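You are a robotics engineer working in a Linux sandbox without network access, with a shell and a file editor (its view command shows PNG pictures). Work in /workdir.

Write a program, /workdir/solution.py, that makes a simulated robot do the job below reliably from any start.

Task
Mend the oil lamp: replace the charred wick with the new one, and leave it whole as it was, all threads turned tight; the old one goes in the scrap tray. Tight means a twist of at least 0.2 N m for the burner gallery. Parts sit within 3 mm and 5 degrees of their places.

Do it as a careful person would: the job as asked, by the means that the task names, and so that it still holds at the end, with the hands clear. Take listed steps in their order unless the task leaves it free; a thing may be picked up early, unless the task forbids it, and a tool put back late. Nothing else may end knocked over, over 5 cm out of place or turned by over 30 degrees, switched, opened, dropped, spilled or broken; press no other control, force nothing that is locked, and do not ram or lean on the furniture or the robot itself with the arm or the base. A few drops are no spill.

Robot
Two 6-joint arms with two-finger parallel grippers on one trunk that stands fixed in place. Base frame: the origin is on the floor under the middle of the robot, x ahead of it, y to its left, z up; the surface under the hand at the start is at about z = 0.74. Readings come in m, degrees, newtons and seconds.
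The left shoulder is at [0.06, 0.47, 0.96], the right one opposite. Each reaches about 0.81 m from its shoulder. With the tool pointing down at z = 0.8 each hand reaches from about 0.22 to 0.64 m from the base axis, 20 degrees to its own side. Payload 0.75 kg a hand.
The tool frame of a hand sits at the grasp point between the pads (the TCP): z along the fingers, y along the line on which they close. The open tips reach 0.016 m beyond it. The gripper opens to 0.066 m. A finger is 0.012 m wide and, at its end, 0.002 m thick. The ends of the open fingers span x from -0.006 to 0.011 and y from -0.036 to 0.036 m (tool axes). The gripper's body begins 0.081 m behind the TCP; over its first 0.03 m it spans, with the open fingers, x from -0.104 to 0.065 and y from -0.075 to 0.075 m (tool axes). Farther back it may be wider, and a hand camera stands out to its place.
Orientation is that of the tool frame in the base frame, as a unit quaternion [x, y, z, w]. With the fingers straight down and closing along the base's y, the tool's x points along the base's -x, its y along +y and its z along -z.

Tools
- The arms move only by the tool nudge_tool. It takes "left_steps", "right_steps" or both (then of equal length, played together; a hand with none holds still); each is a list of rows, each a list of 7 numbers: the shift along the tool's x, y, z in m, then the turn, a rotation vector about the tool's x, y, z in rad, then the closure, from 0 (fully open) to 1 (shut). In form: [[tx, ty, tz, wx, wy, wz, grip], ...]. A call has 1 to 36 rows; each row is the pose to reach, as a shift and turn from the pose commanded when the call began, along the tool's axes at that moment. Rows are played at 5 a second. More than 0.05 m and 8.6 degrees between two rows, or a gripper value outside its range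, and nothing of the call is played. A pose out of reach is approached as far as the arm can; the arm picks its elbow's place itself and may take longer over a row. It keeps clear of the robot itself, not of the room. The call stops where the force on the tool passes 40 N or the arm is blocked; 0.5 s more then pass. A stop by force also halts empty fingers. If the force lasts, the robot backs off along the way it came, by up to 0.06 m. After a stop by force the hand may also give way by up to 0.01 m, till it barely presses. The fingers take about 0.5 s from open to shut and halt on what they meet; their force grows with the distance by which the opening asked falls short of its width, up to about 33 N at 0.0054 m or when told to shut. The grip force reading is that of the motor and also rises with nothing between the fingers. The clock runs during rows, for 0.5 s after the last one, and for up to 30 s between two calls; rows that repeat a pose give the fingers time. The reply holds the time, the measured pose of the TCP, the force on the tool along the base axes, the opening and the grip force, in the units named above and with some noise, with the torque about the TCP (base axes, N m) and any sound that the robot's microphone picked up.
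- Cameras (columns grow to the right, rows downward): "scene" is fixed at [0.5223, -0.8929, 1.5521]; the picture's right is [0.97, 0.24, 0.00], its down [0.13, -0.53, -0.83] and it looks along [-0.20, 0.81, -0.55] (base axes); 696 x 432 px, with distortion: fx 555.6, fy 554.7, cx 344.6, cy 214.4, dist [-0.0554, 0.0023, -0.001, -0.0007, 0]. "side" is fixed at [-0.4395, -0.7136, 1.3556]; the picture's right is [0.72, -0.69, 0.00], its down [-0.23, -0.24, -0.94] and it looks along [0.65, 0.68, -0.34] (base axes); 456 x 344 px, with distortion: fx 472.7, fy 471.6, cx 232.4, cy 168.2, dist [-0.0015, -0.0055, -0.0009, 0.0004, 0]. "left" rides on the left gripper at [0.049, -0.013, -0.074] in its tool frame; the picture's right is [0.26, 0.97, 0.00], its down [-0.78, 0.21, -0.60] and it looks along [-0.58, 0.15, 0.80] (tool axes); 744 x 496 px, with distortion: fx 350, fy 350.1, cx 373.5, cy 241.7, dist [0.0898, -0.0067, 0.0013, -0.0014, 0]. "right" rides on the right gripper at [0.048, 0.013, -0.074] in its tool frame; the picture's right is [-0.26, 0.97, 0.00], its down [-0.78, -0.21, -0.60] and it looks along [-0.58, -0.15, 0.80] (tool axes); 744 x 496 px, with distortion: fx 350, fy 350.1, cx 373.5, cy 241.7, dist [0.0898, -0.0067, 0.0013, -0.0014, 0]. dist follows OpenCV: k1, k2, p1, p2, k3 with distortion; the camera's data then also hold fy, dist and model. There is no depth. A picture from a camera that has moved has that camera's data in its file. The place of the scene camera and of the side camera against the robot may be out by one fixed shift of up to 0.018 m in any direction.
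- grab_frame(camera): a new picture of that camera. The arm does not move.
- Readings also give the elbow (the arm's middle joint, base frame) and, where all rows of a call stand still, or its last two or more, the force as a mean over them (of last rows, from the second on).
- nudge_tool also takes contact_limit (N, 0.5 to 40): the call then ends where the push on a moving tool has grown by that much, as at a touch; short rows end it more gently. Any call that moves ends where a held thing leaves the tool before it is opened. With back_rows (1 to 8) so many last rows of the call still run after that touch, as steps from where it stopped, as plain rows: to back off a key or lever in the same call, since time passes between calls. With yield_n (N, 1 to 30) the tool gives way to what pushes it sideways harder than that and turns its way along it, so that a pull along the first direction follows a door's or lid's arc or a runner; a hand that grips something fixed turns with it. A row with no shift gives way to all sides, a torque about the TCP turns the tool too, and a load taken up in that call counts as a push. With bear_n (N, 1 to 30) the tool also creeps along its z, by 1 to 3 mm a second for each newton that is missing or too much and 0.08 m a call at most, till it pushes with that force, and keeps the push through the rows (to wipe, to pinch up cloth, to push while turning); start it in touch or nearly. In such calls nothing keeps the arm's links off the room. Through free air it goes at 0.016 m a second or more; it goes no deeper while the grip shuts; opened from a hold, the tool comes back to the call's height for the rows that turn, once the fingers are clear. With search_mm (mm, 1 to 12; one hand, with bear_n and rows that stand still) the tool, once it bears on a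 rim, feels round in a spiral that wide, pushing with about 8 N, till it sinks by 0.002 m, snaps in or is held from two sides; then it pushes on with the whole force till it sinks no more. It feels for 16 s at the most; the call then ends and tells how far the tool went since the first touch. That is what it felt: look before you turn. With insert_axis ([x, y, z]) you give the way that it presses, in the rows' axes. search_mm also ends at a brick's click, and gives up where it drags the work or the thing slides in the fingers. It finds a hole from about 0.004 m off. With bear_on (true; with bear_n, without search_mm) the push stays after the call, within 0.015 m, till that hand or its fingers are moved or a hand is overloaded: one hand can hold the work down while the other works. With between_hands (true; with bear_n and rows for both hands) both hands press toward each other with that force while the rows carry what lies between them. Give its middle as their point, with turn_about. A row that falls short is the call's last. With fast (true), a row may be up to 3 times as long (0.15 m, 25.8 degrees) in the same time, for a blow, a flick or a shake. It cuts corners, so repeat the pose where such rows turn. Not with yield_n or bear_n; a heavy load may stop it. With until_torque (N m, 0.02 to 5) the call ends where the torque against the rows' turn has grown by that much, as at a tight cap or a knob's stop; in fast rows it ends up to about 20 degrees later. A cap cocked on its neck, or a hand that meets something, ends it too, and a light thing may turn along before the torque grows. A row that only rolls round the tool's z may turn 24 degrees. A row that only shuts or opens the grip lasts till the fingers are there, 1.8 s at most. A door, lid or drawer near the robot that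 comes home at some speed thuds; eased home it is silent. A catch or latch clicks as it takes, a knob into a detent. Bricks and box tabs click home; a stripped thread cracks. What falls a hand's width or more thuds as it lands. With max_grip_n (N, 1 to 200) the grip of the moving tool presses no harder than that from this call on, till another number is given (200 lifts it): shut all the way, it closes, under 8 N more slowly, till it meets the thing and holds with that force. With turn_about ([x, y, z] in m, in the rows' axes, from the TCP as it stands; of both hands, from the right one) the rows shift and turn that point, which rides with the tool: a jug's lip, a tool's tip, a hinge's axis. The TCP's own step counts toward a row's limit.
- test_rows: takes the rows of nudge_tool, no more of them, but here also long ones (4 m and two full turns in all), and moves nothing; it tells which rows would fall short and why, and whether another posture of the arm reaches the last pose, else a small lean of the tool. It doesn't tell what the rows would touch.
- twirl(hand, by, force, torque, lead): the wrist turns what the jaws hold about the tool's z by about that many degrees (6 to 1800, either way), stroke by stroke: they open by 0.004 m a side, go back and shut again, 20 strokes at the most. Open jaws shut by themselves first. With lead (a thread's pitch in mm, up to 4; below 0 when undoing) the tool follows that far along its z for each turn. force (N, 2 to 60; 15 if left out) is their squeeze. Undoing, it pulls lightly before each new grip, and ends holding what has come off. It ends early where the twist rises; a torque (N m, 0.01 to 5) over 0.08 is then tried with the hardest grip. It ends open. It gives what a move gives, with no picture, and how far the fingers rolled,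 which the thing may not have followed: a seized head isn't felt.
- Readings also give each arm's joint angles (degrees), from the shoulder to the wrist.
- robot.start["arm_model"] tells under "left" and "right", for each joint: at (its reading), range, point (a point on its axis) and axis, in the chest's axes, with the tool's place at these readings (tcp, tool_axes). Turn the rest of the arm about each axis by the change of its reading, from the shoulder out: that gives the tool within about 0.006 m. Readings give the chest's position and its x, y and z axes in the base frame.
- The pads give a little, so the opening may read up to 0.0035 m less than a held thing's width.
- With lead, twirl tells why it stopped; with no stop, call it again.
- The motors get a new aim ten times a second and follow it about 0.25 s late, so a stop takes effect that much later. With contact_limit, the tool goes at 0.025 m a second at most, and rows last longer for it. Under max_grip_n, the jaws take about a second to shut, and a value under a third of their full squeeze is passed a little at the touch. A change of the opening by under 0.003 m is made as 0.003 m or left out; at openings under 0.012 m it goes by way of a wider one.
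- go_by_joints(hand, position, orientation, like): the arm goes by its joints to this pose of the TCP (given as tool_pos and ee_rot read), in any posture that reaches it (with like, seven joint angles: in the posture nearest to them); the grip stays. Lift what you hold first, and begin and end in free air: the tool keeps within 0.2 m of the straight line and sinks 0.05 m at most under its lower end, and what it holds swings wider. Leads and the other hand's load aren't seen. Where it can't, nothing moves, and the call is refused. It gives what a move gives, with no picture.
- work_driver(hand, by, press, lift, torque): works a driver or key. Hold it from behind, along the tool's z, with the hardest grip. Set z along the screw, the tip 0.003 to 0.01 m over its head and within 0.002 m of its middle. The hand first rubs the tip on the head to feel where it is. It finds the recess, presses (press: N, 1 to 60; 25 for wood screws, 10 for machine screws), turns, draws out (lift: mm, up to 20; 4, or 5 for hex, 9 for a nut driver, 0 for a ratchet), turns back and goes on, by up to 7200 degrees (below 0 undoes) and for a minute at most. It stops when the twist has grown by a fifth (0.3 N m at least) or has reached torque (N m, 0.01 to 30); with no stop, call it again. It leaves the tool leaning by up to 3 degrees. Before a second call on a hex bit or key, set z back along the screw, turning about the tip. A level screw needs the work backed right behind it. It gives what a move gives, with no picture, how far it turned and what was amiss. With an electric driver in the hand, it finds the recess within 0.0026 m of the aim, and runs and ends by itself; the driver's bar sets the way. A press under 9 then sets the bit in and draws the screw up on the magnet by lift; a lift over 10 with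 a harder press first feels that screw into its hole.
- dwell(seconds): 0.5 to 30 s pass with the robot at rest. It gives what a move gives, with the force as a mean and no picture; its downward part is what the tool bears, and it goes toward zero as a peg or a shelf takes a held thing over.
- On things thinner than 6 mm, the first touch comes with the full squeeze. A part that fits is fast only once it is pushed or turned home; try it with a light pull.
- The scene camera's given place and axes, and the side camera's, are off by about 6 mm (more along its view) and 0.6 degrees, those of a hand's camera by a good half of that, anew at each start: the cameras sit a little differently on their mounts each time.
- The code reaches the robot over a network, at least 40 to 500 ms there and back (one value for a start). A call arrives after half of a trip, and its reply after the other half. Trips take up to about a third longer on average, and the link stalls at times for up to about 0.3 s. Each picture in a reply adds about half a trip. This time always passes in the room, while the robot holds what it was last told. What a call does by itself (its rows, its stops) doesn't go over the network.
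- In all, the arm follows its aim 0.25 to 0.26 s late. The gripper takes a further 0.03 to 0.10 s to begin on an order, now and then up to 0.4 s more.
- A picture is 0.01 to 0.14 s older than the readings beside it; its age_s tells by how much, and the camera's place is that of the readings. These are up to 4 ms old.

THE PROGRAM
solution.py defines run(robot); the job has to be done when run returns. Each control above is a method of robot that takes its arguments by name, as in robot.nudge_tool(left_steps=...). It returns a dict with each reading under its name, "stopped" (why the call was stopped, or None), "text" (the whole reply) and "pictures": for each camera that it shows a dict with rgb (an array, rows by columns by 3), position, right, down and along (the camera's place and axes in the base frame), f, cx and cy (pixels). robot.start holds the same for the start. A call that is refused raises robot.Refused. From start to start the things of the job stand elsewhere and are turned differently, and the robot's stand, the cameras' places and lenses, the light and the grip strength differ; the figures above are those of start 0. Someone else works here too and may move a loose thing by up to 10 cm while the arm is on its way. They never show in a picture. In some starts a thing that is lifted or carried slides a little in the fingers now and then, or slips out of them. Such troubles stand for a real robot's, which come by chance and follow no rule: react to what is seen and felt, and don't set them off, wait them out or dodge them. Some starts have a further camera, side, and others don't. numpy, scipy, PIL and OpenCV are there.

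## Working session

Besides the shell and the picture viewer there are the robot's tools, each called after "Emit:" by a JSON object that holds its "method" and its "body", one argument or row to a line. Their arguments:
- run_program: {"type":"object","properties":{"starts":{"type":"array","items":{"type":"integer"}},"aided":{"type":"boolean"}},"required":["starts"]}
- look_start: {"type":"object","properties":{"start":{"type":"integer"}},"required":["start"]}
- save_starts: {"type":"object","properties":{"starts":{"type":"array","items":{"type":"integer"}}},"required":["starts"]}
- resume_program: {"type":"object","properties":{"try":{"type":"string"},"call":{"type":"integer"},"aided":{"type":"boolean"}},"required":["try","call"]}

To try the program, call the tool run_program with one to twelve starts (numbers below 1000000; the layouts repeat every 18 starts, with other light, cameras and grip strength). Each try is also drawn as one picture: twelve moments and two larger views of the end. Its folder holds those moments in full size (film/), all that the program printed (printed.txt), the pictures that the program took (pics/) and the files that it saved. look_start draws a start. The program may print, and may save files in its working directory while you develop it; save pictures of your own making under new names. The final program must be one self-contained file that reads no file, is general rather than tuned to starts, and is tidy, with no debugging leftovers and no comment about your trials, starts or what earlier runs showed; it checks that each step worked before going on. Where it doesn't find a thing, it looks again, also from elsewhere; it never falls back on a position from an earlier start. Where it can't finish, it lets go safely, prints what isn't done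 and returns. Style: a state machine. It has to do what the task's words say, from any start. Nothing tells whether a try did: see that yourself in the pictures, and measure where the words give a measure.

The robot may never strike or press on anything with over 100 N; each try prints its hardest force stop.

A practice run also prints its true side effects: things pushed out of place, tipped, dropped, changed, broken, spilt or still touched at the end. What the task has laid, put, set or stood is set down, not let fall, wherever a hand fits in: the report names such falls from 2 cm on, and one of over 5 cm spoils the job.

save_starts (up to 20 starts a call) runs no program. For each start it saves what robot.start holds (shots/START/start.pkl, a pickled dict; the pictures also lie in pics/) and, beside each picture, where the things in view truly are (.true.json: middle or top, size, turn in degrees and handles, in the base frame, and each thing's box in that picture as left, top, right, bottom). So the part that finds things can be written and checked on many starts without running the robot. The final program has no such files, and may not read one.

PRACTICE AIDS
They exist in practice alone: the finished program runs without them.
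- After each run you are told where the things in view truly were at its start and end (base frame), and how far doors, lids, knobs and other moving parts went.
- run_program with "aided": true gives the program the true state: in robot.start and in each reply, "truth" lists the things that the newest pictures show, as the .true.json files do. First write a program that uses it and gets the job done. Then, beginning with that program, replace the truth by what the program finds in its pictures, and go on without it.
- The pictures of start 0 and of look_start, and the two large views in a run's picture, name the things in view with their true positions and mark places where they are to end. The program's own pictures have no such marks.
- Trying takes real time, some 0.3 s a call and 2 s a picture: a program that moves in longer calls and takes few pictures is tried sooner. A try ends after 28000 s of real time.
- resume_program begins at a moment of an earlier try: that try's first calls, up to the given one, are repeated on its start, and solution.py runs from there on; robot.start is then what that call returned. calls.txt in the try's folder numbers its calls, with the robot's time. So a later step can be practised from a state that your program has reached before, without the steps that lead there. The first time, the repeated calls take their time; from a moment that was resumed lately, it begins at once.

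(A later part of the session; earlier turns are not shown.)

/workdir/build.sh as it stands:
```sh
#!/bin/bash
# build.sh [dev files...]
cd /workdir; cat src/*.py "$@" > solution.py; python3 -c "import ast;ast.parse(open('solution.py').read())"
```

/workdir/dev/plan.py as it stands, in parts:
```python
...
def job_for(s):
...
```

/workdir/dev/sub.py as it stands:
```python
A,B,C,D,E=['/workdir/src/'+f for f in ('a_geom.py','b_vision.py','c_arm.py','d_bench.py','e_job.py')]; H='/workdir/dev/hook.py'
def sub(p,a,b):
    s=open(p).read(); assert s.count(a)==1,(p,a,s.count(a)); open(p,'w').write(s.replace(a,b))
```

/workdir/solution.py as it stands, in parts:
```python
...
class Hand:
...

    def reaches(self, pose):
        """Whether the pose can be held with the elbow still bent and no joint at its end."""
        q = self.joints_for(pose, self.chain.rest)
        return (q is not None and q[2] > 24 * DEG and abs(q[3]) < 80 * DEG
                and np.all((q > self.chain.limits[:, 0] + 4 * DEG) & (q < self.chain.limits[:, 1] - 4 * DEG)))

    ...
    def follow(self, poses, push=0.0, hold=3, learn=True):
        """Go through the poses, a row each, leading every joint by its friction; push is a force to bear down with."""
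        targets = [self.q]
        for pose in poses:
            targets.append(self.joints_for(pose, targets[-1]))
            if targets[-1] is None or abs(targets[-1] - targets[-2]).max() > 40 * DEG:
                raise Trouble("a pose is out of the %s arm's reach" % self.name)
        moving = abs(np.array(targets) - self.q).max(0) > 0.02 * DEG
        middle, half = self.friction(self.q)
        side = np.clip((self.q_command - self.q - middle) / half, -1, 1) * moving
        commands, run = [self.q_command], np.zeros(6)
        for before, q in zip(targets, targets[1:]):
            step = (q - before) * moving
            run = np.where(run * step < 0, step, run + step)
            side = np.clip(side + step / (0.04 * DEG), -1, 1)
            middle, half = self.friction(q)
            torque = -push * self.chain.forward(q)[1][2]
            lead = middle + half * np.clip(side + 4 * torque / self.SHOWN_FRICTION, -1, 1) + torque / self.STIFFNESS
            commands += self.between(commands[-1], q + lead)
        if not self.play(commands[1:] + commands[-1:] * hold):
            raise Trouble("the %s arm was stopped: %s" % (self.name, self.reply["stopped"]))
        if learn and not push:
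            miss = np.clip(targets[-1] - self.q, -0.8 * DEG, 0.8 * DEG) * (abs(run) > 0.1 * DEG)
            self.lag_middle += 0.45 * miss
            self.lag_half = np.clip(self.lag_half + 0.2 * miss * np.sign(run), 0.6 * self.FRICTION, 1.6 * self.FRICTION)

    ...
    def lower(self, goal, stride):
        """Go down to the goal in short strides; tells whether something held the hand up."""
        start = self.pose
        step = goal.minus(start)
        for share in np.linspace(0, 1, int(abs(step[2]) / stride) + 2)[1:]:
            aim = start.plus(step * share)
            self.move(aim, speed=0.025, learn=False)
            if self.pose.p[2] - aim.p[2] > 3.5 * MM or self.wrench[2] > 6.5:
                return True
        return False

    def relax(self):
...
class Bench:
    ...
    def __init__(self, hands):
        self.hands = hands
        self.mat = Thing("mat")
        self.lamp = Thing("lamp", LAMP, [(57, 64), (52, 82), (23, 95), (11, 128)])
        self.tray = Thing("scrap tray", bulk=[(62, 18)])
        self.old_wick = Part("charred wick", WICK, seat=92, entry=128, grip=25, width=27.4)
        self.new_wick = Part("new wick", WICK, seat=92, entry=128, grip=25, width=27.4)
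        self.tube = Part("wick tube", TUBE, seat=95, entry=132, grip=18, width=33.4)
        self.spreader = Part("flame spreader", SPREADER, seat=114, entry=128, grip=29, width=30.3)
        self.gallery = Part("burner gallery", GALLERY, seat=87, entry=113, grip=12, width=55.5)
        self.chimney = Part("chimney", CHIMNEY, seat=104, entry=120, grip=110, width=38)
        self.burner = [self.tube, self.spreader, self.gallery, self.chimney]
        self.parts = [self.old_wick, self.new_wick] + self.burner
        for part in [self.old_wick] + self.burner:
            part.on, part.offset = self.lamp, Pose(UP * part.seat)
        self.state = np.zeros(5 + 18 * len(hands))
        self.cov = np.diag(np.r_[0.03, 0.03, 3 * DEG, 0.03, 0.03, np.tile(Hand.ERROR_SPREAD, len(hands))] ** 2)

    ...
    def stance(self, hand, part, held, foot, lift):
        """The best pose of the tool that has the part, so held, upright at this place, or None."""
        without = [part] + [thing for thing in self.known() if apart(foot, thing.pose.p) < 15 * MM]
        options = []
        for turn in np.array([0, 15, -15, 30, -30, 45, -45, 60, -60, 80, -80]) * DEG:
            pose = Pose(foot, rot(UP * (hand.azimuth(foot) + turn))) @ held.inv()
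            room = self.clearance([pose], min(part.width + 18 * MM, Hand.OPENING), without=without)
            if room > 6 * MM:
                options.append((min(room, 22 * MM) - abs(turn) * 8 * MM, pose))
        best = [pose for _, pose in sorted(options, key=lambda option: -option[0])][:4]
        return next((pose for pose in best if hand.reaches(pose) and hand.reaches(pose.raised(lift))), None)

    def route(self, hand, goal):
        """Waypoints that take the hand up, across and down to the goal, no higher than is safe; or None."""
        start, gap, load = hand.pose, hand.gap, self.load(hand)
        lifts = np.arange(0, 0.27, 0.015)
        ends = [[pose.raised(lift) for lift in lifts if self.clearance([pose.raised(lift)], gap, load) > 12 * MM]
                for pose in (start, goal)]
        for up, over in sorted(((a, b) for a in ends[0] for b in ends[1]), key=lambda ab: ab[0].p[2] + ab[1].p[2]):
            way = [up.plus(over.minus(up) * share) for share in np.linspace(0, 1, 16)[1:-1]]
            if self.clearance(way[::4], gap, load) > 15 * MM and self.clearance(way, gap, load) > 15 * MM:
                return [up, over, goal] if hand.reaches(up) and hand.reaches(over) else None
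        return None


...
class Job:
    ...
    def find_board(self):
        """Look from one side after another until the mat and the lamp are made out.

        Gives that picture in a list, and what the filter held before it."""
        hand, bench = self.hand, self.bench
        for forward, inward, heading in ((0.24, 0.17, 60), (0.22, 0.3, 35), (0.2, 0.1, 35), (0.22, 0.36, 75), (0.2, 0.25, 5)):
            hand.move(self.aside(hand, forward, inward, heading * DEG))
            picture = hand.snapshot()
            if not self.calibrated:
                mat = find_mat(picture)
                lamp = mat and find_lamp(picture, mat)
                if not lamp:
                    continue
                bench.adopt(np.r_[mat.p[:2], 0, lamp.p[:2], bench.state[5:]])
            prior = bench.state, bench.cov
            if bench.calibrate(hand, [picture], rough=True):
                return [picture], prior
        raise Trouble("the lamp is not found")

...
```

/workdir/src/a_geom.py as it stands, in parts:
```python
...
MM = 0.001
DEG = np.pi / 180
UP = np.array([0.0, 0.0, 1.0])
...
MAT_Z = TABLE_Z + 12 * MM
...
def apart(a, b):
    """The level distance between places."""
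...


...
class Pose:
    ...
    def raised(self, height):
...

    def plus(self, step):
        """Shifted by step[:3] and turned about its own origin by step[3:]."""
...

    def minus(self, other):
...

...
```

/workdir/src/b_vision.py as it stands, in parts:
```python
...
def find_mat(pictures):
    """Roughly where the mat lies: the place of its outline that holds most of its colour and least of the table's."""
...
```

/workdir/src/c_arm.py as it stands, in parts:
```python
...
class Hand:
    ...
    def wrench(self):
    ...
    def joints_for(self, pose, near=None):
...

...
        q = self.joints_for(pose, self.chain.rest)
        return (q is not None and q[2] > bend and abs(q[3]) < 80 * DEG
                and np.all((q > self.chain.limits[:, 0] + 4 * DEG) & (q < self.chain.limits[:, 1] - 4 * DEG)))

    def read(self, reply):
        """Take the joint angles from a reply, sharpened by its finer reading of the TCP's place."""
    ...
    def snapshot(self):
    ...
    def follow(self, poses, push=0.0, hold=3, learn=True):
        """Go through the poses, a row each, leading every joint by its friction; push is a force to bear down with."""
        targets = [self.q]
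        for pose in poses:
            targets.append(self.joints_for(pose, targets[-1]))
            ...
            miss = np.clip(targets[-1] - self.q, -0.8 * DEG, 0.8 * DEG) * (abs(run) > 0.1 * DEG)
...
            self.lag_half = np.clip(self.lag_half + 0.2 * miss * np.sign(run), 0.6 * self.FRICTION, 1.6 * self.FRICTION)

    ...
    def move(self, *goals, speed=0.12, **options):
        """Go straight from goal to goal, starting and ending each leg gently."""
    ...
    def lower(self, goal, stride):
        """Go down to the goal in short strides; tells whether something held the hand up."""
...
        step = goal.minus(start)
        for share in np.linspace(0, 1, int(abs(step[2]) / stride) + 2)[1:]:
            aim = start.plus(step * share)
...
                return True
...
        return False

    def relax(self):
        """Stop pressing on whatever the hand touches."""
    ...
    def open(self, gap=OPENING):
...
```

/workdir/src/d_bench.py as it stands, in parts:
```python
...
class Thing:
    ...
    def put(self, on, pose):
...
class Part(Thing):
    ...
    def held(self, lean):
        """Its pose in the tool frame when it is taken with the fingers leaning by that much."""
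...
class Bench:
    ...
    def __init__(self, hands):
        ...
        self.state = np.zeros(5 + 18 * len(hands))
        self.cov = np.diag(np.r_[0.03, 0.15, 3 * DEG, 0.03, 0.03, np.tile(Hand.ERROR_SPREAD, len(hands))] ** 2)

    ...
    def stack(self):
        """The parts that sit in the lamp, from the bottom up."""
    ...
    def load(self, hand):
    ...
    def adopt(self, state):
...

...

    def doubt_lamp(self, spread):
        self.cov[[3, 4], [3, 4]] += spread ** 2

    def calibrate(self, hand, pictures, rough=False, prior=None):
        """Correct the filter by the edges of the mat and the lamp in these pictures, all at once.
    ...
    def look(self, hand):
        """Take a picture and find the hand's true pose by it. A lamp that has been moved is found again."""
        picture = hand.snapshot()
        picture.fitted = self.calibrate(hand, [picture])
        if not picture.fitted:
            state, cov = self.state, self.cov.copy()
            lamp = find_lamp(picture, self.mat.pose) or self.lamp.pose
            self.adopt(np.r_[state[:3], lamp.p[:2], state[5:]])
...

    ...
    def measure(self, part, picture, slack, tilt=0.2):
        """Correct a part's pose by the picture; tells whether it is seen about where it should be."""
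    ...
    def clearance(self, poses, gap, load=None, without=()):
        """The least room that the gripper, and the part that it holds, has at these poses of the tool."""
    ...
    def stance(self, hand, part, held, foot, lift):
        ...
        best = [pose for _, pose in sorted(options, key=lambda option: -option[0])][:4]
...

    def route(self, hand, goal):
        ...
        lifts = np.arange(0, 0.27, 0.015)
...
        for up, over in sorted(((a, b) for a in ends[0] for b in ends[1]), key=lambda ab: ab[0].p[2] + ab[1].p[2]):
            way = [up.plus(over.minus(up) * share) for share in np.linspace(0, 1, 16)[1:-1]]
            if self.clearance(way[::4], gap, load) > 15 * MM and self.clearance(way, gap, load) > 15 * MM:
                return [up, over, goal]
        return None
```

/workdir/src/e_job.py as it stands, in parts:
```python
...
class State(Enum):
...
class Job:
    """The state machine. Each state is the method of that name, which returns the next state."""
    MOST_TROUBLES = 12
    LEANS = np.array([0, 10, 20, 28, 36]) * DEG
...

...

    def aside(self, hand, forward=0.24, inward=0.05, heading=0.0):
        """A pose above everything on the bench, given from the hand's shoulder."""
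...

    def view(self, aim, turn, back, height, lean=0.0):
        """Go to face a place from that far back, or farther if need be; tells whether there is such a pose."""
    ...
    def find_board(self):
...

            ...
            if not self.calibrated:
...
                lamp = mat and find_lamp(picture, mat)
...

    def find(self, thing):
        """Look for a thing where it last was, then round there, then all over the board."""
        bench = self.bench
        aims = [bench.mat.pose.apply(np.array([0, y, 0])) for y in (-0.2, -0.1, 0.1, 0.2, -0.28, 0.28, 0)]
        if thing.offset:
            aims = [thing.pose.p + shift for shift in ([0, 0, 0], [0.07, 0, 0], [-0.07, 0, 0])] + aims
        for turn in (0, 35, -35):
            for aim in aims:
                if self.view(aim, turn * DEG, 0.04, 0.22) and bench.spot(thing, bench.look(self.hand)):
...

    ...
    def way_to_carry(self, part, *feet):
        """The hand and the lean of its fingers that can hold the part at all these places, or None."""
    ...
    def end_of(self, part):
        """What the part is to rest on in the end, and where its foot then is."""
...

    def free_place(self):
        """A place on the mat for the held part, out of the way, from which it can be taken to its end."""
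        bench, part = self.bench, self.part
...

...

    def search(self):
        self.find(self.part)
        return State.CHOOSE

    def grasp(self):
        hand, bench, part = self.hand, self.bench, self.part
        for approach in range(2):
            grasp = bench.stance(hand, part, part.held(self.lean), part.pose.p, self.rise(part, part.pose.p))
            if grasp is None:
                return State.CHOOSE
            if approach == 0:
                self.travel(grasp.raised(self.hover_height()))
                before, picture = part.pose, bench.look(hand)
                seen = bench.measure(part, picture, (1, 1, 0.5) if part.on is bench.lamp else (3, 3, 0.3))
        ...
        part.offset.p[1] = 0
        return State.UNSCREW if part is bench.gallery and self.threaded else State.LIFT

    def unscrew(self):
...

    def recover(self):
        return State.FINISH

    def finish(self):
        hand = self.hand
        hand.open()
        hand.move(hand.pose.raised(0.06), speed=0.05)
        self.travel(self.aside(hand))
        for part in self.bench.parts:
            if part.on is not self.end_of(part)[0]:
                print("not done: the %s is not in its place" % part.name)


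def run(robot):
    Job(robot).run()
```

```bash
cd /workdir && python3 - <<'EOF'
exec(open('dev/sub.py').read())
sub(D,"np.r_[0.03, 0.03, 3 * DEG, 0.03, 0.03,","np.r_[0.03, 0.15, 3 * DEG, 0.03, 0.03,")
sub(D,'''    def doubt_lamp(self, spread):
''','''    def centre_mat(self, pictures):
        """Place the mat along its length by its colour, since a single picture may show neither of its ends."""
        mat = find_mat(pictures)
        if mat and abs(mat.p[1] - self.state[1]) > 15 * MM:
            self.adopt(np.r_[self.state[0], mat.p[1], self.state[2:]])

    def doubt_lamp(self, spread):
''')
sub(E,'''                picture = hand.snapshot()
                if bench.calibrate(hand, pictures + [picture], True, prior):
''','''                picture = hand.snapshot()
                if not self.calibrated:
                    bench.centre_mat(pictures + [picture])
                if bench.calibrate(hand, pictures + [picture], True, prior):
''')
sub(E,"mat = find_mat(picture)","mat = find_mat([picture])")
# reach
sub(C,'''    def reaches(self, pose):
        """Whether the pose can be held with the elbow still bent and no joint at its end."""
        q = self.joints_for(pose, self.chain.rest)
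        return (q is not None and q[2] > 24 * DEG and''','''    def reaches(self, pose, bend=22 * DEG):
        """Whether the pose can be held with the elbow still bent by that much and no joint at its end."""
        q = self.joints_for(pose, self.chain.rest)
        return (q is not None and q[2] > bend and''')
sub(D,'''        return next((pose for pose in best if hand.reaches(pose) and hand.reaches(pose.raised(lift))), None)
''','''        return next((pose for pose in best if hand.reaches(pose, 40 * DEG) and hand.reaches(pose.raised(lift), 34 * DEG)), None)
''')
sub(D,'''        ends = [[pose.raised(lift) for lift in lifts if self.clearance([pose.raised(lift)], gap, load) > 12 * MM]
                for pose in (start, goal)]
''','''        ends = [[pose for pose in map(end.raised, lifts) if self.clearance([pose], gap, load) > 12 * MM
                 and hand.reaches(pose, 15 * DEG)] for end in (start, goal)]
''')
sub(D,"return [up, over, goal] if hand.reaches(up) and hand.reaches(over) else None","return [up, over, goal]")
sub(C,'''        start = self.pose
        step = goal.minus(start)
        for share in np.linspace(0, 1, int(abs(step[2]) / stride) + 2)[1:]:
            aim = start.plus(step * share)
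            self.move(aim, speed=0.025, learn=False)
            if self.pose.p[2] - aim.p[2] > 3.5 * MM or self.wrench[2] > 6.5:
                return True
        return False
''','''        start, learnt, usual = self.pose, (self.lag_middle, self.lag_half), 3 * MM
        step = goal.minus(start)
        for share in np.linspace(0, 1, int(abs(step[2]) / stride) + 2)[1:]:
            aim = start.plus(step * share)
            self.move(aim, speed=0.025, learn=stride > 5 * MM)
            lag = self.pose.p[2] - aim.p[2]
            if lag > usual + 4 * MM or self.wrench[2] > 6.5:
                self.lag_middle, self.lag_half = learnt
                return True
            usual = np.clip(lag, 0, usual)
        return False
''')
sub(C,"self.lag_middle += 0.45 * miss","self.lag_middle = self.lag_middle + 0.45 * miss")
EOF
python3 dev/plan.py | cut -c1-150; cat > /tmp/t.py <<'EOF'
__name__='x'
exec(open('/workdir/dev/plan.py').read())
for s in range(18):
    j,b=job_for(s); out=[]; t=time.time()
    for p in b.burner[::-1]:
        w=j.way_to_carry(p,p.pose.p); out.append(w and w[0].name[0]+str(round(w[1]/DEG)))
        j.part=p; p.on=j.hand; p.offset=p.held(w[1]); f=j.free_place(); p.put(b.mat,Pose(f)); out.append(((f-b.lamp.pose.p)[:2]*1e3).round().astype(int).tolist())
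    for p in [b.old_wick,b.new_wick]+b.burner:
        w=j.way_to_carry(p,p.pose.p,j.end_of(p)[1]); out.append(w and w[0].name[0]+str(round(w[1]/DEG))); j.hand=w[0] if w else j.hand; p.put(*[j.end_of(p)[0],Pose(j.end_of(p)[1])])
    print(s,*out,'%.1f'%(time.time()-t))
EOF
cp /tmp/t.py dev/plan2.py; python3 dev/plan2.py
```

```text
0 [ 0.36  0.12] [ 0.37  0.01] [ 0.39 -0.12] ['lamp l:0-45', 'lamp r:28-45', 'new l:0-36', 'new r:0-36', 'tray l:36-45', 'tray r:0-45'] [ 0.06  0.47  0
1 [ 0.36  0.12] [ 0.39 -0.02] [ 0.39 -0.12] ['lamp l:0-45', 'lamp r:28-45', 'new l:10-45', 'new r:0-45', 'tray l:36-45', 'tray r:0-45'] [ 0.06  0.47  
2 [ 0.36  0.12] [ 0.29 -0.01] [ 0.39 -0.12] ['lamp l:0-45', 'lamp r:28-45', 'new l:0-10', 'new r:0-36', 'tray l:28-45', 'tray r:0-45'] [ 0.06  0.47  0
3 [ 0.36  0.12] [ 0.32  0.00] [ 0.35 -0.10] ['lamp l:0-45', 'lamp r:28-45', 'new l:0-20', 'new r:0-36', 'tray l:20-28', 'tray r:0-45'] [ 0.06  0.47  0
4 [ 0.46  0.12] [ 0.39  0.01] [ 0.41 -0.09] ['lamp l:0-45', 'lamp r:45-45', 'new l:0-45', 'new r:10-45', 'tray l:28-45', 'tray r:0-36'] [ 0.06  0.47  
5 [ 0.36  0.12] [ 0.34  0.00] [ 0.39 -0.12] ['lamp l:0-45', 'lamp r:28-45', 'new l:0-28', 'new r:0-36', 'tray l:36-45', 'tray r:0-45'] [ 0.06  0.47  0
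6 [ 0.41  0.03] [ 0.33 -0.09] [ 0.35 -0.22] ['lamp l:0-45', 'lamp r:20-45', 'new l:20-20', 'new r:0-36', 'tray l:-', 'tray r:0-45'] [ 0.06  0.47  0.96
7 [ 0.36  0.12] [ 0.40  0.00] [ 0.39 -0.12] ['lamp l:0-45', 'lamp r:28-45', 'new l:0-45', 'new r:0-45', 'tray l:36-45', 'tray r:0-45'] [ 0.06  0.47  0
8 [ 0.41  0.17] [ 0.36  0.02] [ 0.44 -0.08] ['lamp l:0-45', 'lamp r:-', 'new l:0-36', 'new r:0-45', 'tray l:36-45', 'tray r:0-45'] [ 0.06  0.47  0.96]
9 [ 0.36  0.12] [ 0.30  0.01] [ 0.35 -0.11] ['lamp l:0-45', 'lamp r:28-45', 'new l:0-20', 'new r:0-36', 'tray l:20-36', 'tray r:0-45'] [ 0.06  0.47  0
10 [ 0.36  0.12] [ 0.28  0.02] [ 0.39 -0.12] ['lamp l:0-45', 'lamp r:28-45', 'new l:0-10', 'new r:0-45', 'tray l:28-45', 'tray r:0-45'] [ 0.06  0.47  
11 [ 0.41  0.12] [ 0.34  0.01] [ 0.36 -0.10] ['lamp l:0-45', 'lamp r:36-45', 'new l:0-28', 'new r:0-36', 'tray l:20-28', 'tray r:0-45'] [ 0.06  0.47  
12 [ 0.36  0.12] [ 0.29 -0.01] [ 0.39 -0.12] ['lamp l:0-45', 'lamp r:28-45', 'new l:0-10', 'new r:0-36', 'tray l:28-45', 'tray r:0-45'] [ 0.06  0.47  
13 [ 0.36  0.12] [ 0.34 -0.01] [ 0.39 -0.12] ['lamp l:0-45', 'lamp r:28-45', 'new l:0-28', 'new r:0-36', 'tray l:36-45', 'tray r:0-45'] [ 0.06  0.47  
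14 [ 0.41  0.12] [ 0.40 -0.02] [ 0.44 -0.12] ['lamp l:0-45', 'lamp r:36-45', 'new l:10-45', 'new r:0-45', 'tray l:-', 'tray r:0-36'] [ 0.06  0.47  0.9
15 [ 0.36  0.12] [ 0.36 -0.02] [ 0.39 -0.12] ['lamp l:0-45', 'lamp r:28-45', 'new l:0-36', 'new r:0-36', 'tray l:36-45', 'tray r:0-45'] [ 0.06  0.47  
16 [ 0.41  0.07] [ 0.34 -0.05] [ 0.44 -0.13] ['lamp l:0-45', 'lamp r:28-45', 'new l:10-28', 'new r:0-36', 'tray l:-', 'tray r:0-36'] [ 0.06  0.47  0.9
17 [ 0.41  0.17] [ 0.39  0.03] [ 0.44 -0.08] ['lamp l:0-45', 'lamp r:-', 'new l:0-45', 'new r:10-45', 'tray l:28-45', 'tray r:0-45'] [ 0.06  0.47  0.9
0 l0 [48, 268] l0 [48, 133] l0 [-27, 133] l0 [-102, 133] l36 l0 l0 l0 l0 l0 0.5
1 l0 [48, 268] l0 [48, 133] l0 [-27, 133] l0 [-102, 133] l36 l10 l0 l0 l0 l0 0.6
2 l0 [48, 268] l0 [48, 133] l0 [-27, 133] l0 [-102, 133] l28 l0 l0 l0 l0 l0 0.4
3 l0 [48, 268] l0 [48, 133] l0 [-27, 133] l0 [-102, 133] l20 l0 l0 l0 l0 l0 0.4
4 l10 [48, 268] l0 [48, 133] l0 [-27, 133] l0 [-102, 133] l28 l0 l0 l0 l0 l10 0.6
5 l0 [48, 268] l0 [48, 133] l0 [-27, 133] l0 [-102, 133] l36 l0 l0 l0 l0 l0 0.5
6 l20 [48, 268] l0 [48, 133] l10 [-27, 133] l0 [-102, 133] r20 r20 l0 l10 l0 l20 1.2
7 l0 [48, 268] l0 [48, 133] l0 [-27, 133] l0 [-102, 133] l36 l0 l0 l0 l0 l0 0.5
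8 l0 [48, 268] l0 [48, 133] l0 [-27, 133] l0 [-102, 133] l36 l0 l0 l0 l0 l0 0.5
9 l0 [48, 268] l0 [48, 133] l0 [-27, 133] l0 [-102, 133] l20 l0 l0 l0 l0 l0 0.4
10 l0 [48, 268] l0 [48, 133] l0 [-27, 133] l0 [-102, 133] l28 l0 l0 l0 l0 l0 0.4
11 l0 [48, 268] l0 [48, 133] l0 [-27, 133] l0 [-102, 133] l20 l0 l0 l0 l0 l0 0.4
12 l0 [48, 268] l0 [48, 133] l0 [-27, 133] l0 [-102, 133] l28 l0 l0 l0 l0 l0 0.4
13 l0 [48, 268] l0 [48, 133] l0 [-27, 133] l0 [-102, 133] l36 l0 l0 l0 l0 l0 0.5
14 l0 [48, 268] l0 [48, 133] l0 [-27, 133] l0 [-102, 133] r36 l10 l0 l0 l0 l0 0.6
15 l0 [48, 268] l0 [48, 133] l0 [-27, 133] l0 [-102, 133] l36 l0 l0 l0 l0 l0 0.5
16 l10 [48, 268] l0 [48, 133] l0 [-27, 133] l0 [-102, 133] r28 l10 l0 l0 l0 l10 0.7
17 l0 [48, 268] l0 [48, 133] l0 [-27, 133] l0 [-102, 133] l28 l0 l0 l0 l0 l0 0.4
```

```bash
cd /workdir && python3 - <<'EOF'
exec(open('dev/sub.py').read())
sub(E,'''        bench = self.bench
        missing = [part for part in bench.parts if part.on is not self.end_of(part)[0]]
        if not missing:
            return State.FINISH
        in_the_way = [part for part in bench.stack() if bench.old_wick.on is bench.lamp and part is not bench.old_wick]
''','''        bench, missing = self.bench, self.missing()
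        if not missing:
            return State.FINISH
        in_the_way = [part for part in bench.stack() if bench.parts.index(part) > bench.parts.index(missing[0])]
''')
sub(E,'''    def free_place(self):
''','''    def missing(self):
        """The parts that are not yet as they should be, in the order in which they go to their ends."""
        return [part for part in self.bench.parts
                if part.on is not self.end_of(part)[0] or part is self.bench.gallery and not self.tight]

    def free_place(self):
''')
sub(E,'''    def search(self):
        self.find(self.part)
        return State.CHOOSE
''','''    def search(self):
        """Look for the part: in the lamp if it was last there or over it, else on the board."""
        bench, part = self.bench, self.part
        if apart(part.pose.p, bench.lamp.pose.p) < 40 * MM:
            part.on, part.offset = bench.lamp, Pose(UP * part.seat)
            for turn in (0, 30, -30):
                if (self.view(part.pose.p, turn * DEG, 0.02, part.seat + part.shape.height + 0.04)
                        and bench.measure(part, bench.look(self.hand), (1.5, 1.5, 2))):
                    return State.CHOOSE
            part.put(bench.mat, bench.lamp.pose)
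        self.find(part)
        return State.CHOOSE
''')
sub(E,'''        return State.UNSCREW if part is bench.gallery and self.threaded else State.LIFT
''','''        if part is bench.gallery and self.origin is bench.lamp:
            return State.TIGHTEN if self.goal is bench.lamp else State.UNSCREW if self.threaded else State.LIFT
        return State.LIFT
''')
sub(E,'''    def recover(self):
        return State.FINISH
''','''    def recover(self):
        """Get the hand clear. A part that is still held is put down unless it is seated; any other is looked for."""
        hand, bench, part = self.hand, self.bench, self.part
        if part is None:
            return State.SURVEY
        if part.on is hand:
            seated = np.linalg.norm(part.pose.p - bench.lamp.pose.raised(part.seat).p) < self.THREAD_LENGTH + 2 * MM
            if hand.gap > 8 * MM and not seated:
                self.draw_up()
                self.goal = bench.mat
                return State.SET_DOWN
            part.put(bench.mat, Pose(np.r_[part.pose.p[:2], MAT_Z]))
        hand.relax()
        hand.open(max(hand.gap, part.width + 14 * MM))
        self.draw_up()
        hand.open()
        return State.SEARCH
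''')
sub(E,'''    def aside(self, hand,''','''    def draw_up(self):
        """Go straight up until the hand, and what it holds, is clear of everything."""
        hand, bench = self.hand, self.bench
        poses = [hand.pose.raised(lift) for lift in np.arange(0.03, 0.2, 0.01)]
        poses = [pose for pose in poses if hand.reaches(pose, 15 * DEG)] or [hand.pose]
        hand.move(next((pose for pose in poses if bench.clearance([pose], hand.gap, bench.load(hand)) > 15 * MM),
                       poses[-1]), speed=0.04, learn=False)

    def aside(self, hand,''')
sub(E,'''        for part in self.bench.parts:
            if part.on is not self.end_of(part)[0]:
                print("not done: the %s is not in its place" % part.name)
''','''        for part in self.missing():
            print("not done: the %s is not in its place" % part.name)
''')
sub(E,'''        hand.move(hand.pose.raised(0.06), speed=0.05)
''','''        self.draw_up()
''')
sub(E,"MOST_TROUBLES = 12","MOST_TROUBLES = 3")
EOF
./build.sh dev/hook.py
```

```text
(no output)
```

Emit:
{"method": "run_program", "body": {
  "starts": [1,2,4,5,6,7,8,14],
  "aided": true
}}

```text
start 1: the program ran to its end; ended at 779 s after 398 calls; force stops 0; side effects: none; picture: runs/016_start1/film.png
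truly, at the start (base frame, m): new wick middle [0.387, -0.025, 0.772], turned -8.0 degrees; wick tube middle [0.36, 0.125, 0.862], turned -90.0 degrees; flame spreader middle [0.36, 0.125, 0.882], turned -90.0 degrees; lamp chimney middle [0.36, 0.125, 0.926], turned -90.0 degrees; burner gallery middle [0.36, 0.125, 0.856], turned -90.0 degrees; charred wick middle [0.36, 0.125, 0.864], turned -90.0 degrees; lamp scrap top [0.39, -0.125, 0.756], turned -90.0 degrees; oil lamp middle [0.36, 0.125, 0.816], turned -90.0 degrees; scrap tray middle [0.39, -0.125, 0.761], turned -90.0 degrees; parts board middle [0.32, 0.125, 0.746], turned -90.0 degrees; leaflet middle [0.589, 0.104, 0.873], turned -88.0 degrees
truly, at the end (base frame, m): new wick middle [0.36, 0.127, 0.864], turned -30.0 degrees; wick tube middle [0.36, 0.128, 0.862], turned -90.0 degrees; flame spreader middle [0.359, 0.127, 0.882], turned -91.0 degrees; lamp chimney middle [0.36, 0.126, 0.926], turned -90.0 degrees; burner gallery middle [0.359, 0.127, 0.856], turned 34.0 degrees; charred wick middle [0.398, -0.127, 0.776], turned -86.0 degrees; lamp scrap top [0.39, -0.125, 0.756], turned -90.0 degrees; oil lamp middle [0.359, 0.127, 0.816], turned -90.0 degrees; parts board middle [0.32, 0.125, 0.746], turned -90.0 degrees; scrap tray middle [0.39, -0.125, 0.761], turned -90.0 degrees
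calls 398 time 778.9 cpu 35

start 2: the program ran to its end; ended at 502 s after 262 calls; force stops 0; side effects: none; picture: runs/016_start2/film.png
truly, at the start (base frame, m): new wick middle [0.287, -0.009, 0.772], turned -116.0 degrees; wick tube middle [0.36, 0.125, 0.862], turned -90.0 degrees; flame spreader middle [0.36, 0.125, 0.882], turned -90.0 degrees; lamp chimney middle [0.36, 0.125, 0.926], turned -90.0 degrees; burner gallery middle [0.36, 0.125, 0.856], turned -90.0 degrees; charred wick middle [0.36, 0.125, 0.864], turned -90.0 degrees; lamp scrap top [0.39, -0.125, 0.756], turned -90.0 degrees; oil lamp middle [0.36, 0.125, 0.816], turned -90.0 degrees; scrap tray middle [0.39, -0.125, 0.761], turned -90.0 degrees; parts board middle [0.32, 0.125, 0.746], turned -90.0 degrees; leaflet middle [0.595, 0.06, 0.873], turned -89.0 degrees
truly, at the end (base frame, m): new wick middle [0.287, -0.009, 0.772], turned -116.0 degrees; wick tube middle [0.259, 0.259, 0.767], turned -148.0 degrees; flame spreader middle [0.333, 0.258, 0.768], turned -49.0 degrees; lamp chimney middle [0.408, 0.391, 0.822], turned -54.0 degrees; burner gallery middle [0.408, 0.257, 0.768], turned 75.0 degrees; charred wick middle [0.303, 0.204, 0.769], turned -158.0 degrees; lamp scrap top [0.39, -0.125, 0.756], turned -90.0 degrees; oil lamp middle [0.36, 0.125, 0.816], turned -90.0 degrees; scrap tray middle [0.39, -0.125, 0.761], turned -90.0 degrees; parts board middle [0.32, 0.125, 0.746], turned -90.0 degrees
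grasp: the charred wick is not in the fingers
grasp: the charred wick is not in the fingers
search: the charred wick is not found
grasp: the charred wick is not in the fingers
not done: the charred wick is not in its place
not done: the new wick is not in its place
not done: the wick tube is not in its place
not done: the flame spreader is not in its place
not done: the burner gallery is not in its place
not done: the chimney is not in its place
calls 262 time 501.6 cpu 40

start 4: the program ran to its end; ended at 779 s after 408 calls; force stops 0; side effects: none; picture: runs/016_start4/film.png
truly, at the start (base frame, m): new wick middle [0.392, 0.012, 0.772], turned -46.0 degrees; wick tube middle [0.46, 0.125, 0.862], turned -90.0 degrees; flame spreader middle [0.46, 0.125, 0.882], turned -90.0 degrees; lamp chimney middle [0.46, 0.125, 0.926], turned -90.0 degrees; burner gallery middle [0.46, 0.125, 0.856], turned -90.0 degrees; charred wick middle [0.46, 0.125, 0.864], turned -90.0 degrees; lamp scrap top [0.409, -0.086, 0.756], turned -171.0 degrees; scrap tray middle [0.409, -0.086, 0.761], turned -171.0 degrees; oil lamp middle [0.46, 0.125, 0.816], turned -90.0 degrees; parts board middle [0.42, 0.125, 0.746], turned -90.0 degrees; leaflet middle [0.685, 0.136, 0.873], turned -90.0 degrees
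truly, at the end (base frame, m): new wick middle [0.459, 0.127, 0.864], turned -34.0 degrees; wick tube middle [0.459, 0.127, 0.862], turned -87.0 degrees; flame spreader middle [0.458, 0.127, 0.882], turned -92.0 degrees; lamp chimney middle [0.459, 0.127, 0.926], turned -88.0 degrees; burner gallery middle [0.459, 0.127, 0.856], turned 18.0 degrees; charred wick middle [0.411, -0.085, 0.776], turned -79.0 degrees; lamp scrap top [0.409, -0.086, 0.756], turned -171.0 degrees; oil lamp middle [0.459, 0.127, 0.816], turned -90.0 degrees
calls 408 time 779.1 cpu 30

start 5: the program ran to its end; ended at 829 s after 404 calls; force stops 0; side effects: none; picture: runs/016_start5/film.png
truly, at the start (base frame, m): new wick middle [0.338, 0.0, 0.772], turned -61.0 degrees; wick tube middle [0.36, 0.125, 0.862], turned -90.0 degrees; flame spreader middle [0.36, 0.125, 0.882], turned -90.0 degrees; lamp chimney middle [0.36, 0.125, 0.926], turned -90.0 degrees; burner gallery middle [0.36, 0.125, 0.856], turned -90.0 degrees; charred wick middle [0.36, 0.125, 0.864], turned -90.0 degrees; lamp scrap top [0.39, -0.125, 0.756], turned -90.0 degrees; oil lamp middle [0.36, 0.125, 0.816], turned -90.0 degrees; parts board middle [0.32, 0.125, 0.746], turned -90.0 degrees; scrap tray middle [0.39, -0.125, 0.761], turned -90.0 degrees; leaflet middle [0.593, 0.027, 0.873], turned -92.0 degrees
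truly, at the end (base frame, m): new wick middle [0.358, 0.126, 0.864], turned -93.0 degrees; wick tube middle [0.358, 0.126, 0.862], turned -88.0 degrees; flame spreader middle [0.358, 0.126, 0.882], turned -89.0 degrees; lamp chimney middle [0.359, 0.127, 0.926], turned -91.0 degrees; burner gallery middle [0.358, 0.127, 0.856], turned 35.0 degrees; charred wick middle [0.392, -0.129, 0.776], turned -72.0 degrees; lamp scrap top [0.39, -0.125, 0.756], turned -90.0 degrees; oil lamp middle [0.358, 0.127, 0.816], turned -89.0 degrees; parts board middle [0.32, 0.125, 0.746], turned -90.0 degrees; scrap tray middle [0.39, -0.125, 0.761], turned -90.0 degrees
calls 404 time 828.7 cpu 31

start 6: the program ran to its end; ended at 939 s after 469 calls; force stops 0; side effects: none; picture: runs/016_start6/film.png
truly, at the start (base frame, m): new wick middle [0.333, -0.087, 0.772], turned -158.0 degrees; wick tube middle [0.41, 0.025, 0.862], turned -90.0 degrees; flame spreader middle [0.41, 0.025, 0.882], turned -90.0 degrees; lamp chimney middle [0.41, 0.025, 0.926], turned -90.0 degrees; burner gallery middle [0.41, 0.025, 0.856], turned -90.0 degrees; charred wick middle [0.41, 0.025, 0.864], turned -90.0 degrees; lamp scrap top [0.347, -0.216, 0.756], turned -18.0 degrees; oil lamp middle [0.41, 0.025, 0.816], turned -90.0 degrees; parts board middle [0.37, 0.025, 0.746], turned -90.0 degrees; scrap tray middle [0.347, -0.216, 0.761], turned -18.0 degrees; leaflet middle [0.64, 0.089, 0.873], turned -92.0 degrees
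truly, at the end (base frame, m): new wick middle [0.408, 0.03, 0.864], turned -147.0 degrees; wick tube middle [0.408, 0.03, 0.862], turned -64.0 degrees; flame spreader middle [0.408, 0.029, 0.882], turned -87.0 degrees; lamp chimney middle [0.408, 0.03, 0.926], turned -90.0 degrees; burner gallery middle [0.408, 0.03, 0.856], turned 33.0 degrees; charred wick middle [0.348, -0.212, 0.776], turned -103.0 degrees; lamp scrap top [0.347, -0.215, 0.756], turned -18.0 degrees; scrap tray middle [0.347, -0.215, 0.761], turned -18.0 degrees
grasp: the fingers met something beside the wick tube
calls 469 time 938.6 cpu 37

start 7: the program ran to its end; ended at 626 s after 323 calls; force stops 0; side effects: none; picture: runs/016_start7/film.png
truly, at the start (base frame, m): new wick middle [0.395, 0.001, 0.772], turned 20.0 degrees; wick tube middle [0.36, 0.125, 0.862], turned -90.0 degrees; flame spreader middle [0.36, 0.125, 0.882], turned -90.0 degrees; lamp chimney middle [0.36, 0.125, 0.926], turned -90.0 degrees; burner gallery middle [0.36, 0.125, 0.856], turned -90.0 degrees; charred wick middle [0.36, 0.125, 0.864], turned -90.0 degrees; lamp scrap top [0.39, -0.125, 0.756], turned -90.0 degrees; oil lamp middle [0.36, 0.125, 0.816], turned -90.0 degrees; scrap tray middle [0.39, -0.125, 0.761], turned -90.0 degrees; parts board middle [0.32, 0.125, 0.746], turned -90.0 degrees; leaflet middle [0.595, 0.1, 0.873], turned -88.0 degrees
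truly, at the end (base frame, m): new wick middle [0.395, 0.001, 0.772], turned 20.0 degrees; wick tube middle [0.259, 0.258, 0.77], turned -148.0 degrees; flame spreader middle [0.334, 0.257, 0.768], turned -48.0 degrees; lamp chimney middle [0.408, 0.392, 0.822], turned -54.0 degrees; burner gallery middle [0.409, 0.257, 0.768], turned 75.0 degrees; charred wick middle [0.259, 0.258, 0.772], turned -148.0 degrees; lamp scrap top [0.39, -0.125, 0.756], turned -90.0 degrees; oil lamp middle [0.36, 0.125, 0.816], turned -91.0 degrees; scrap tray middle [0.39, -0.125, 0.761], turned -90.0 degrees; parts board middle [0.32, 0.125, 0.746], turned -90.0 degrees
grasp: the charred wick is not in the fingers
search: the charred wick is not found
grasp: the charred wick is not in the fingers
search: the charred wick is not found
not done: the charred wick is not in its place
not done: the new wick is not in its place
not done: the wick tube is not in its place
not done: the flame spreader is not in its place
not done: the burner gallery is not in its place
not done: the chimney is not in its place
calls 323 time 626.2 cpu 56

start 8: the program ran to its end; ended at 808 s after 428 calls; force stops 0; side effects: none; picture: runs/016_start8/film.png
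truly, at the start (base frame, m): new wick middle [0.36, 0.025, 0.772], turned -90.0 degrees; wick tube middle [0.41, 0.175, 0.862], turned -90.0 degrees; flame spreader middle [0.41, 0.175, 0.882], turned -90.0 degrees; lamp chimney middle [0.41, 0.175, 0.926], turned -90.0 degrees; burner gallery middle [0.41, 0.175, 0.856], turned -90.0 degrees; charred wick middle [0.41, 0.175, 0.864], turned -90.0 degrees; lamp scrap top [0.44, -0.075, 0.756], turned -90.0 degrees; oil lamp middle [0.41, 0.175, 0.816], turned -90.0 degrees; scrap tray middle [0.44, -0.075, 0.761], turned -90.0 degrees; parts board middle [0.37, 0.175, 0.746], turned -90.0 degrees; leaflet middle [0.647, 0.093, 0.873], turned -91.0 degrees
truly, at the end (base frame, m): new wick middle [0.407, 0.179, 0.864], turned -87.0 degrees; wick tube middle [0.408, 0.179, 0.862], turned -90.0 degrees; flame spreader middle [0.407, 0.179, 0.882], turned -79.0 degrees; lamp chimney middle [0.407, 0.18, 0.926], turned -86.0 degrees; burner gallery middle [0.407, 0.179, 0.856], turned 23.0 degrees; charred wick middle [0.444, -0.078, 0.776], turned -56.0 degrees; lamp scrap top [0.44, -0.075, 0.756], turned -90.0 degrees; oil lamp middle [0.407, 0.179, 0.816], turned -90.0 degrees; parts board middle [0.37, 0.175, 0.746], turned -90.0 degrees
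lift: the chimney sticks in the lamp
calls 428 time 808.3 cpu 30

start 14: the program ran to its end; ended at 940 s after 420 calls; force stops 0; side effects: none; picture: runs/016_start14/film.png
truly, at the start (base frame, m): new wick middle [0.395, -0.025, 0.772], turned 18.0 degrees; wick tube middle [0.41, 0.125, 0.862], turned -90.0 degrees; flame spreader middle [0.41, 0.125, 0.882], turned -90.0 degrees; lamp chimney middle [0.41, 0.125, 0.926], turned -90.0 degrees; burner gallery middle [0.41, 0.125, 0.856], turned -90.0 degrees; charred wick middle [0.41, 0.125, 0.864], turned -90.0 degrees; lamp scrap top [0.44, -0.125, 0.756], turned -90.0 degrees; oil lamp middle [0.41, 0.125, 0.816], turned -90.0 degrees; scrap tray middle [0.44, -0.125, 0.761], turned -90.0 degrees; parts board middle [0.37, 0.125, 0.746], turned -90.0 degrees; leaflet middle [0.648, 0.141, 0.873], turned -89.0 degrees
truly, at the end (base frame, m): new wick middle [0.409, 0.125, 0.864], turned 14.0 degrees; wick tube middle [0.409, 0.125, 0.862], turned -89.0 degrees; flame spreader middle [0.409, 0.126, 0.882], turned -89.0 degrees; lamp chimney middle [0.41, 0.125, 0.926], turned -89.0 degrees; burner gallery middle [0.41, 0.126, 0.856], turned 140.0 degrees; charred wick middle [0.44, -0.123, 0.776], turned -151.0 degrees; lamp scrap top [0.44, -0.125, 0.756], turned -90.0 degrees; oil lamp middle [0.41, 0.126, 0.816], turned -90.0 degrees; parts board middle [0.37, 0.125, 0.746], turned -90.0 degrees
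calls 420 time 939.7 cpu 37
```

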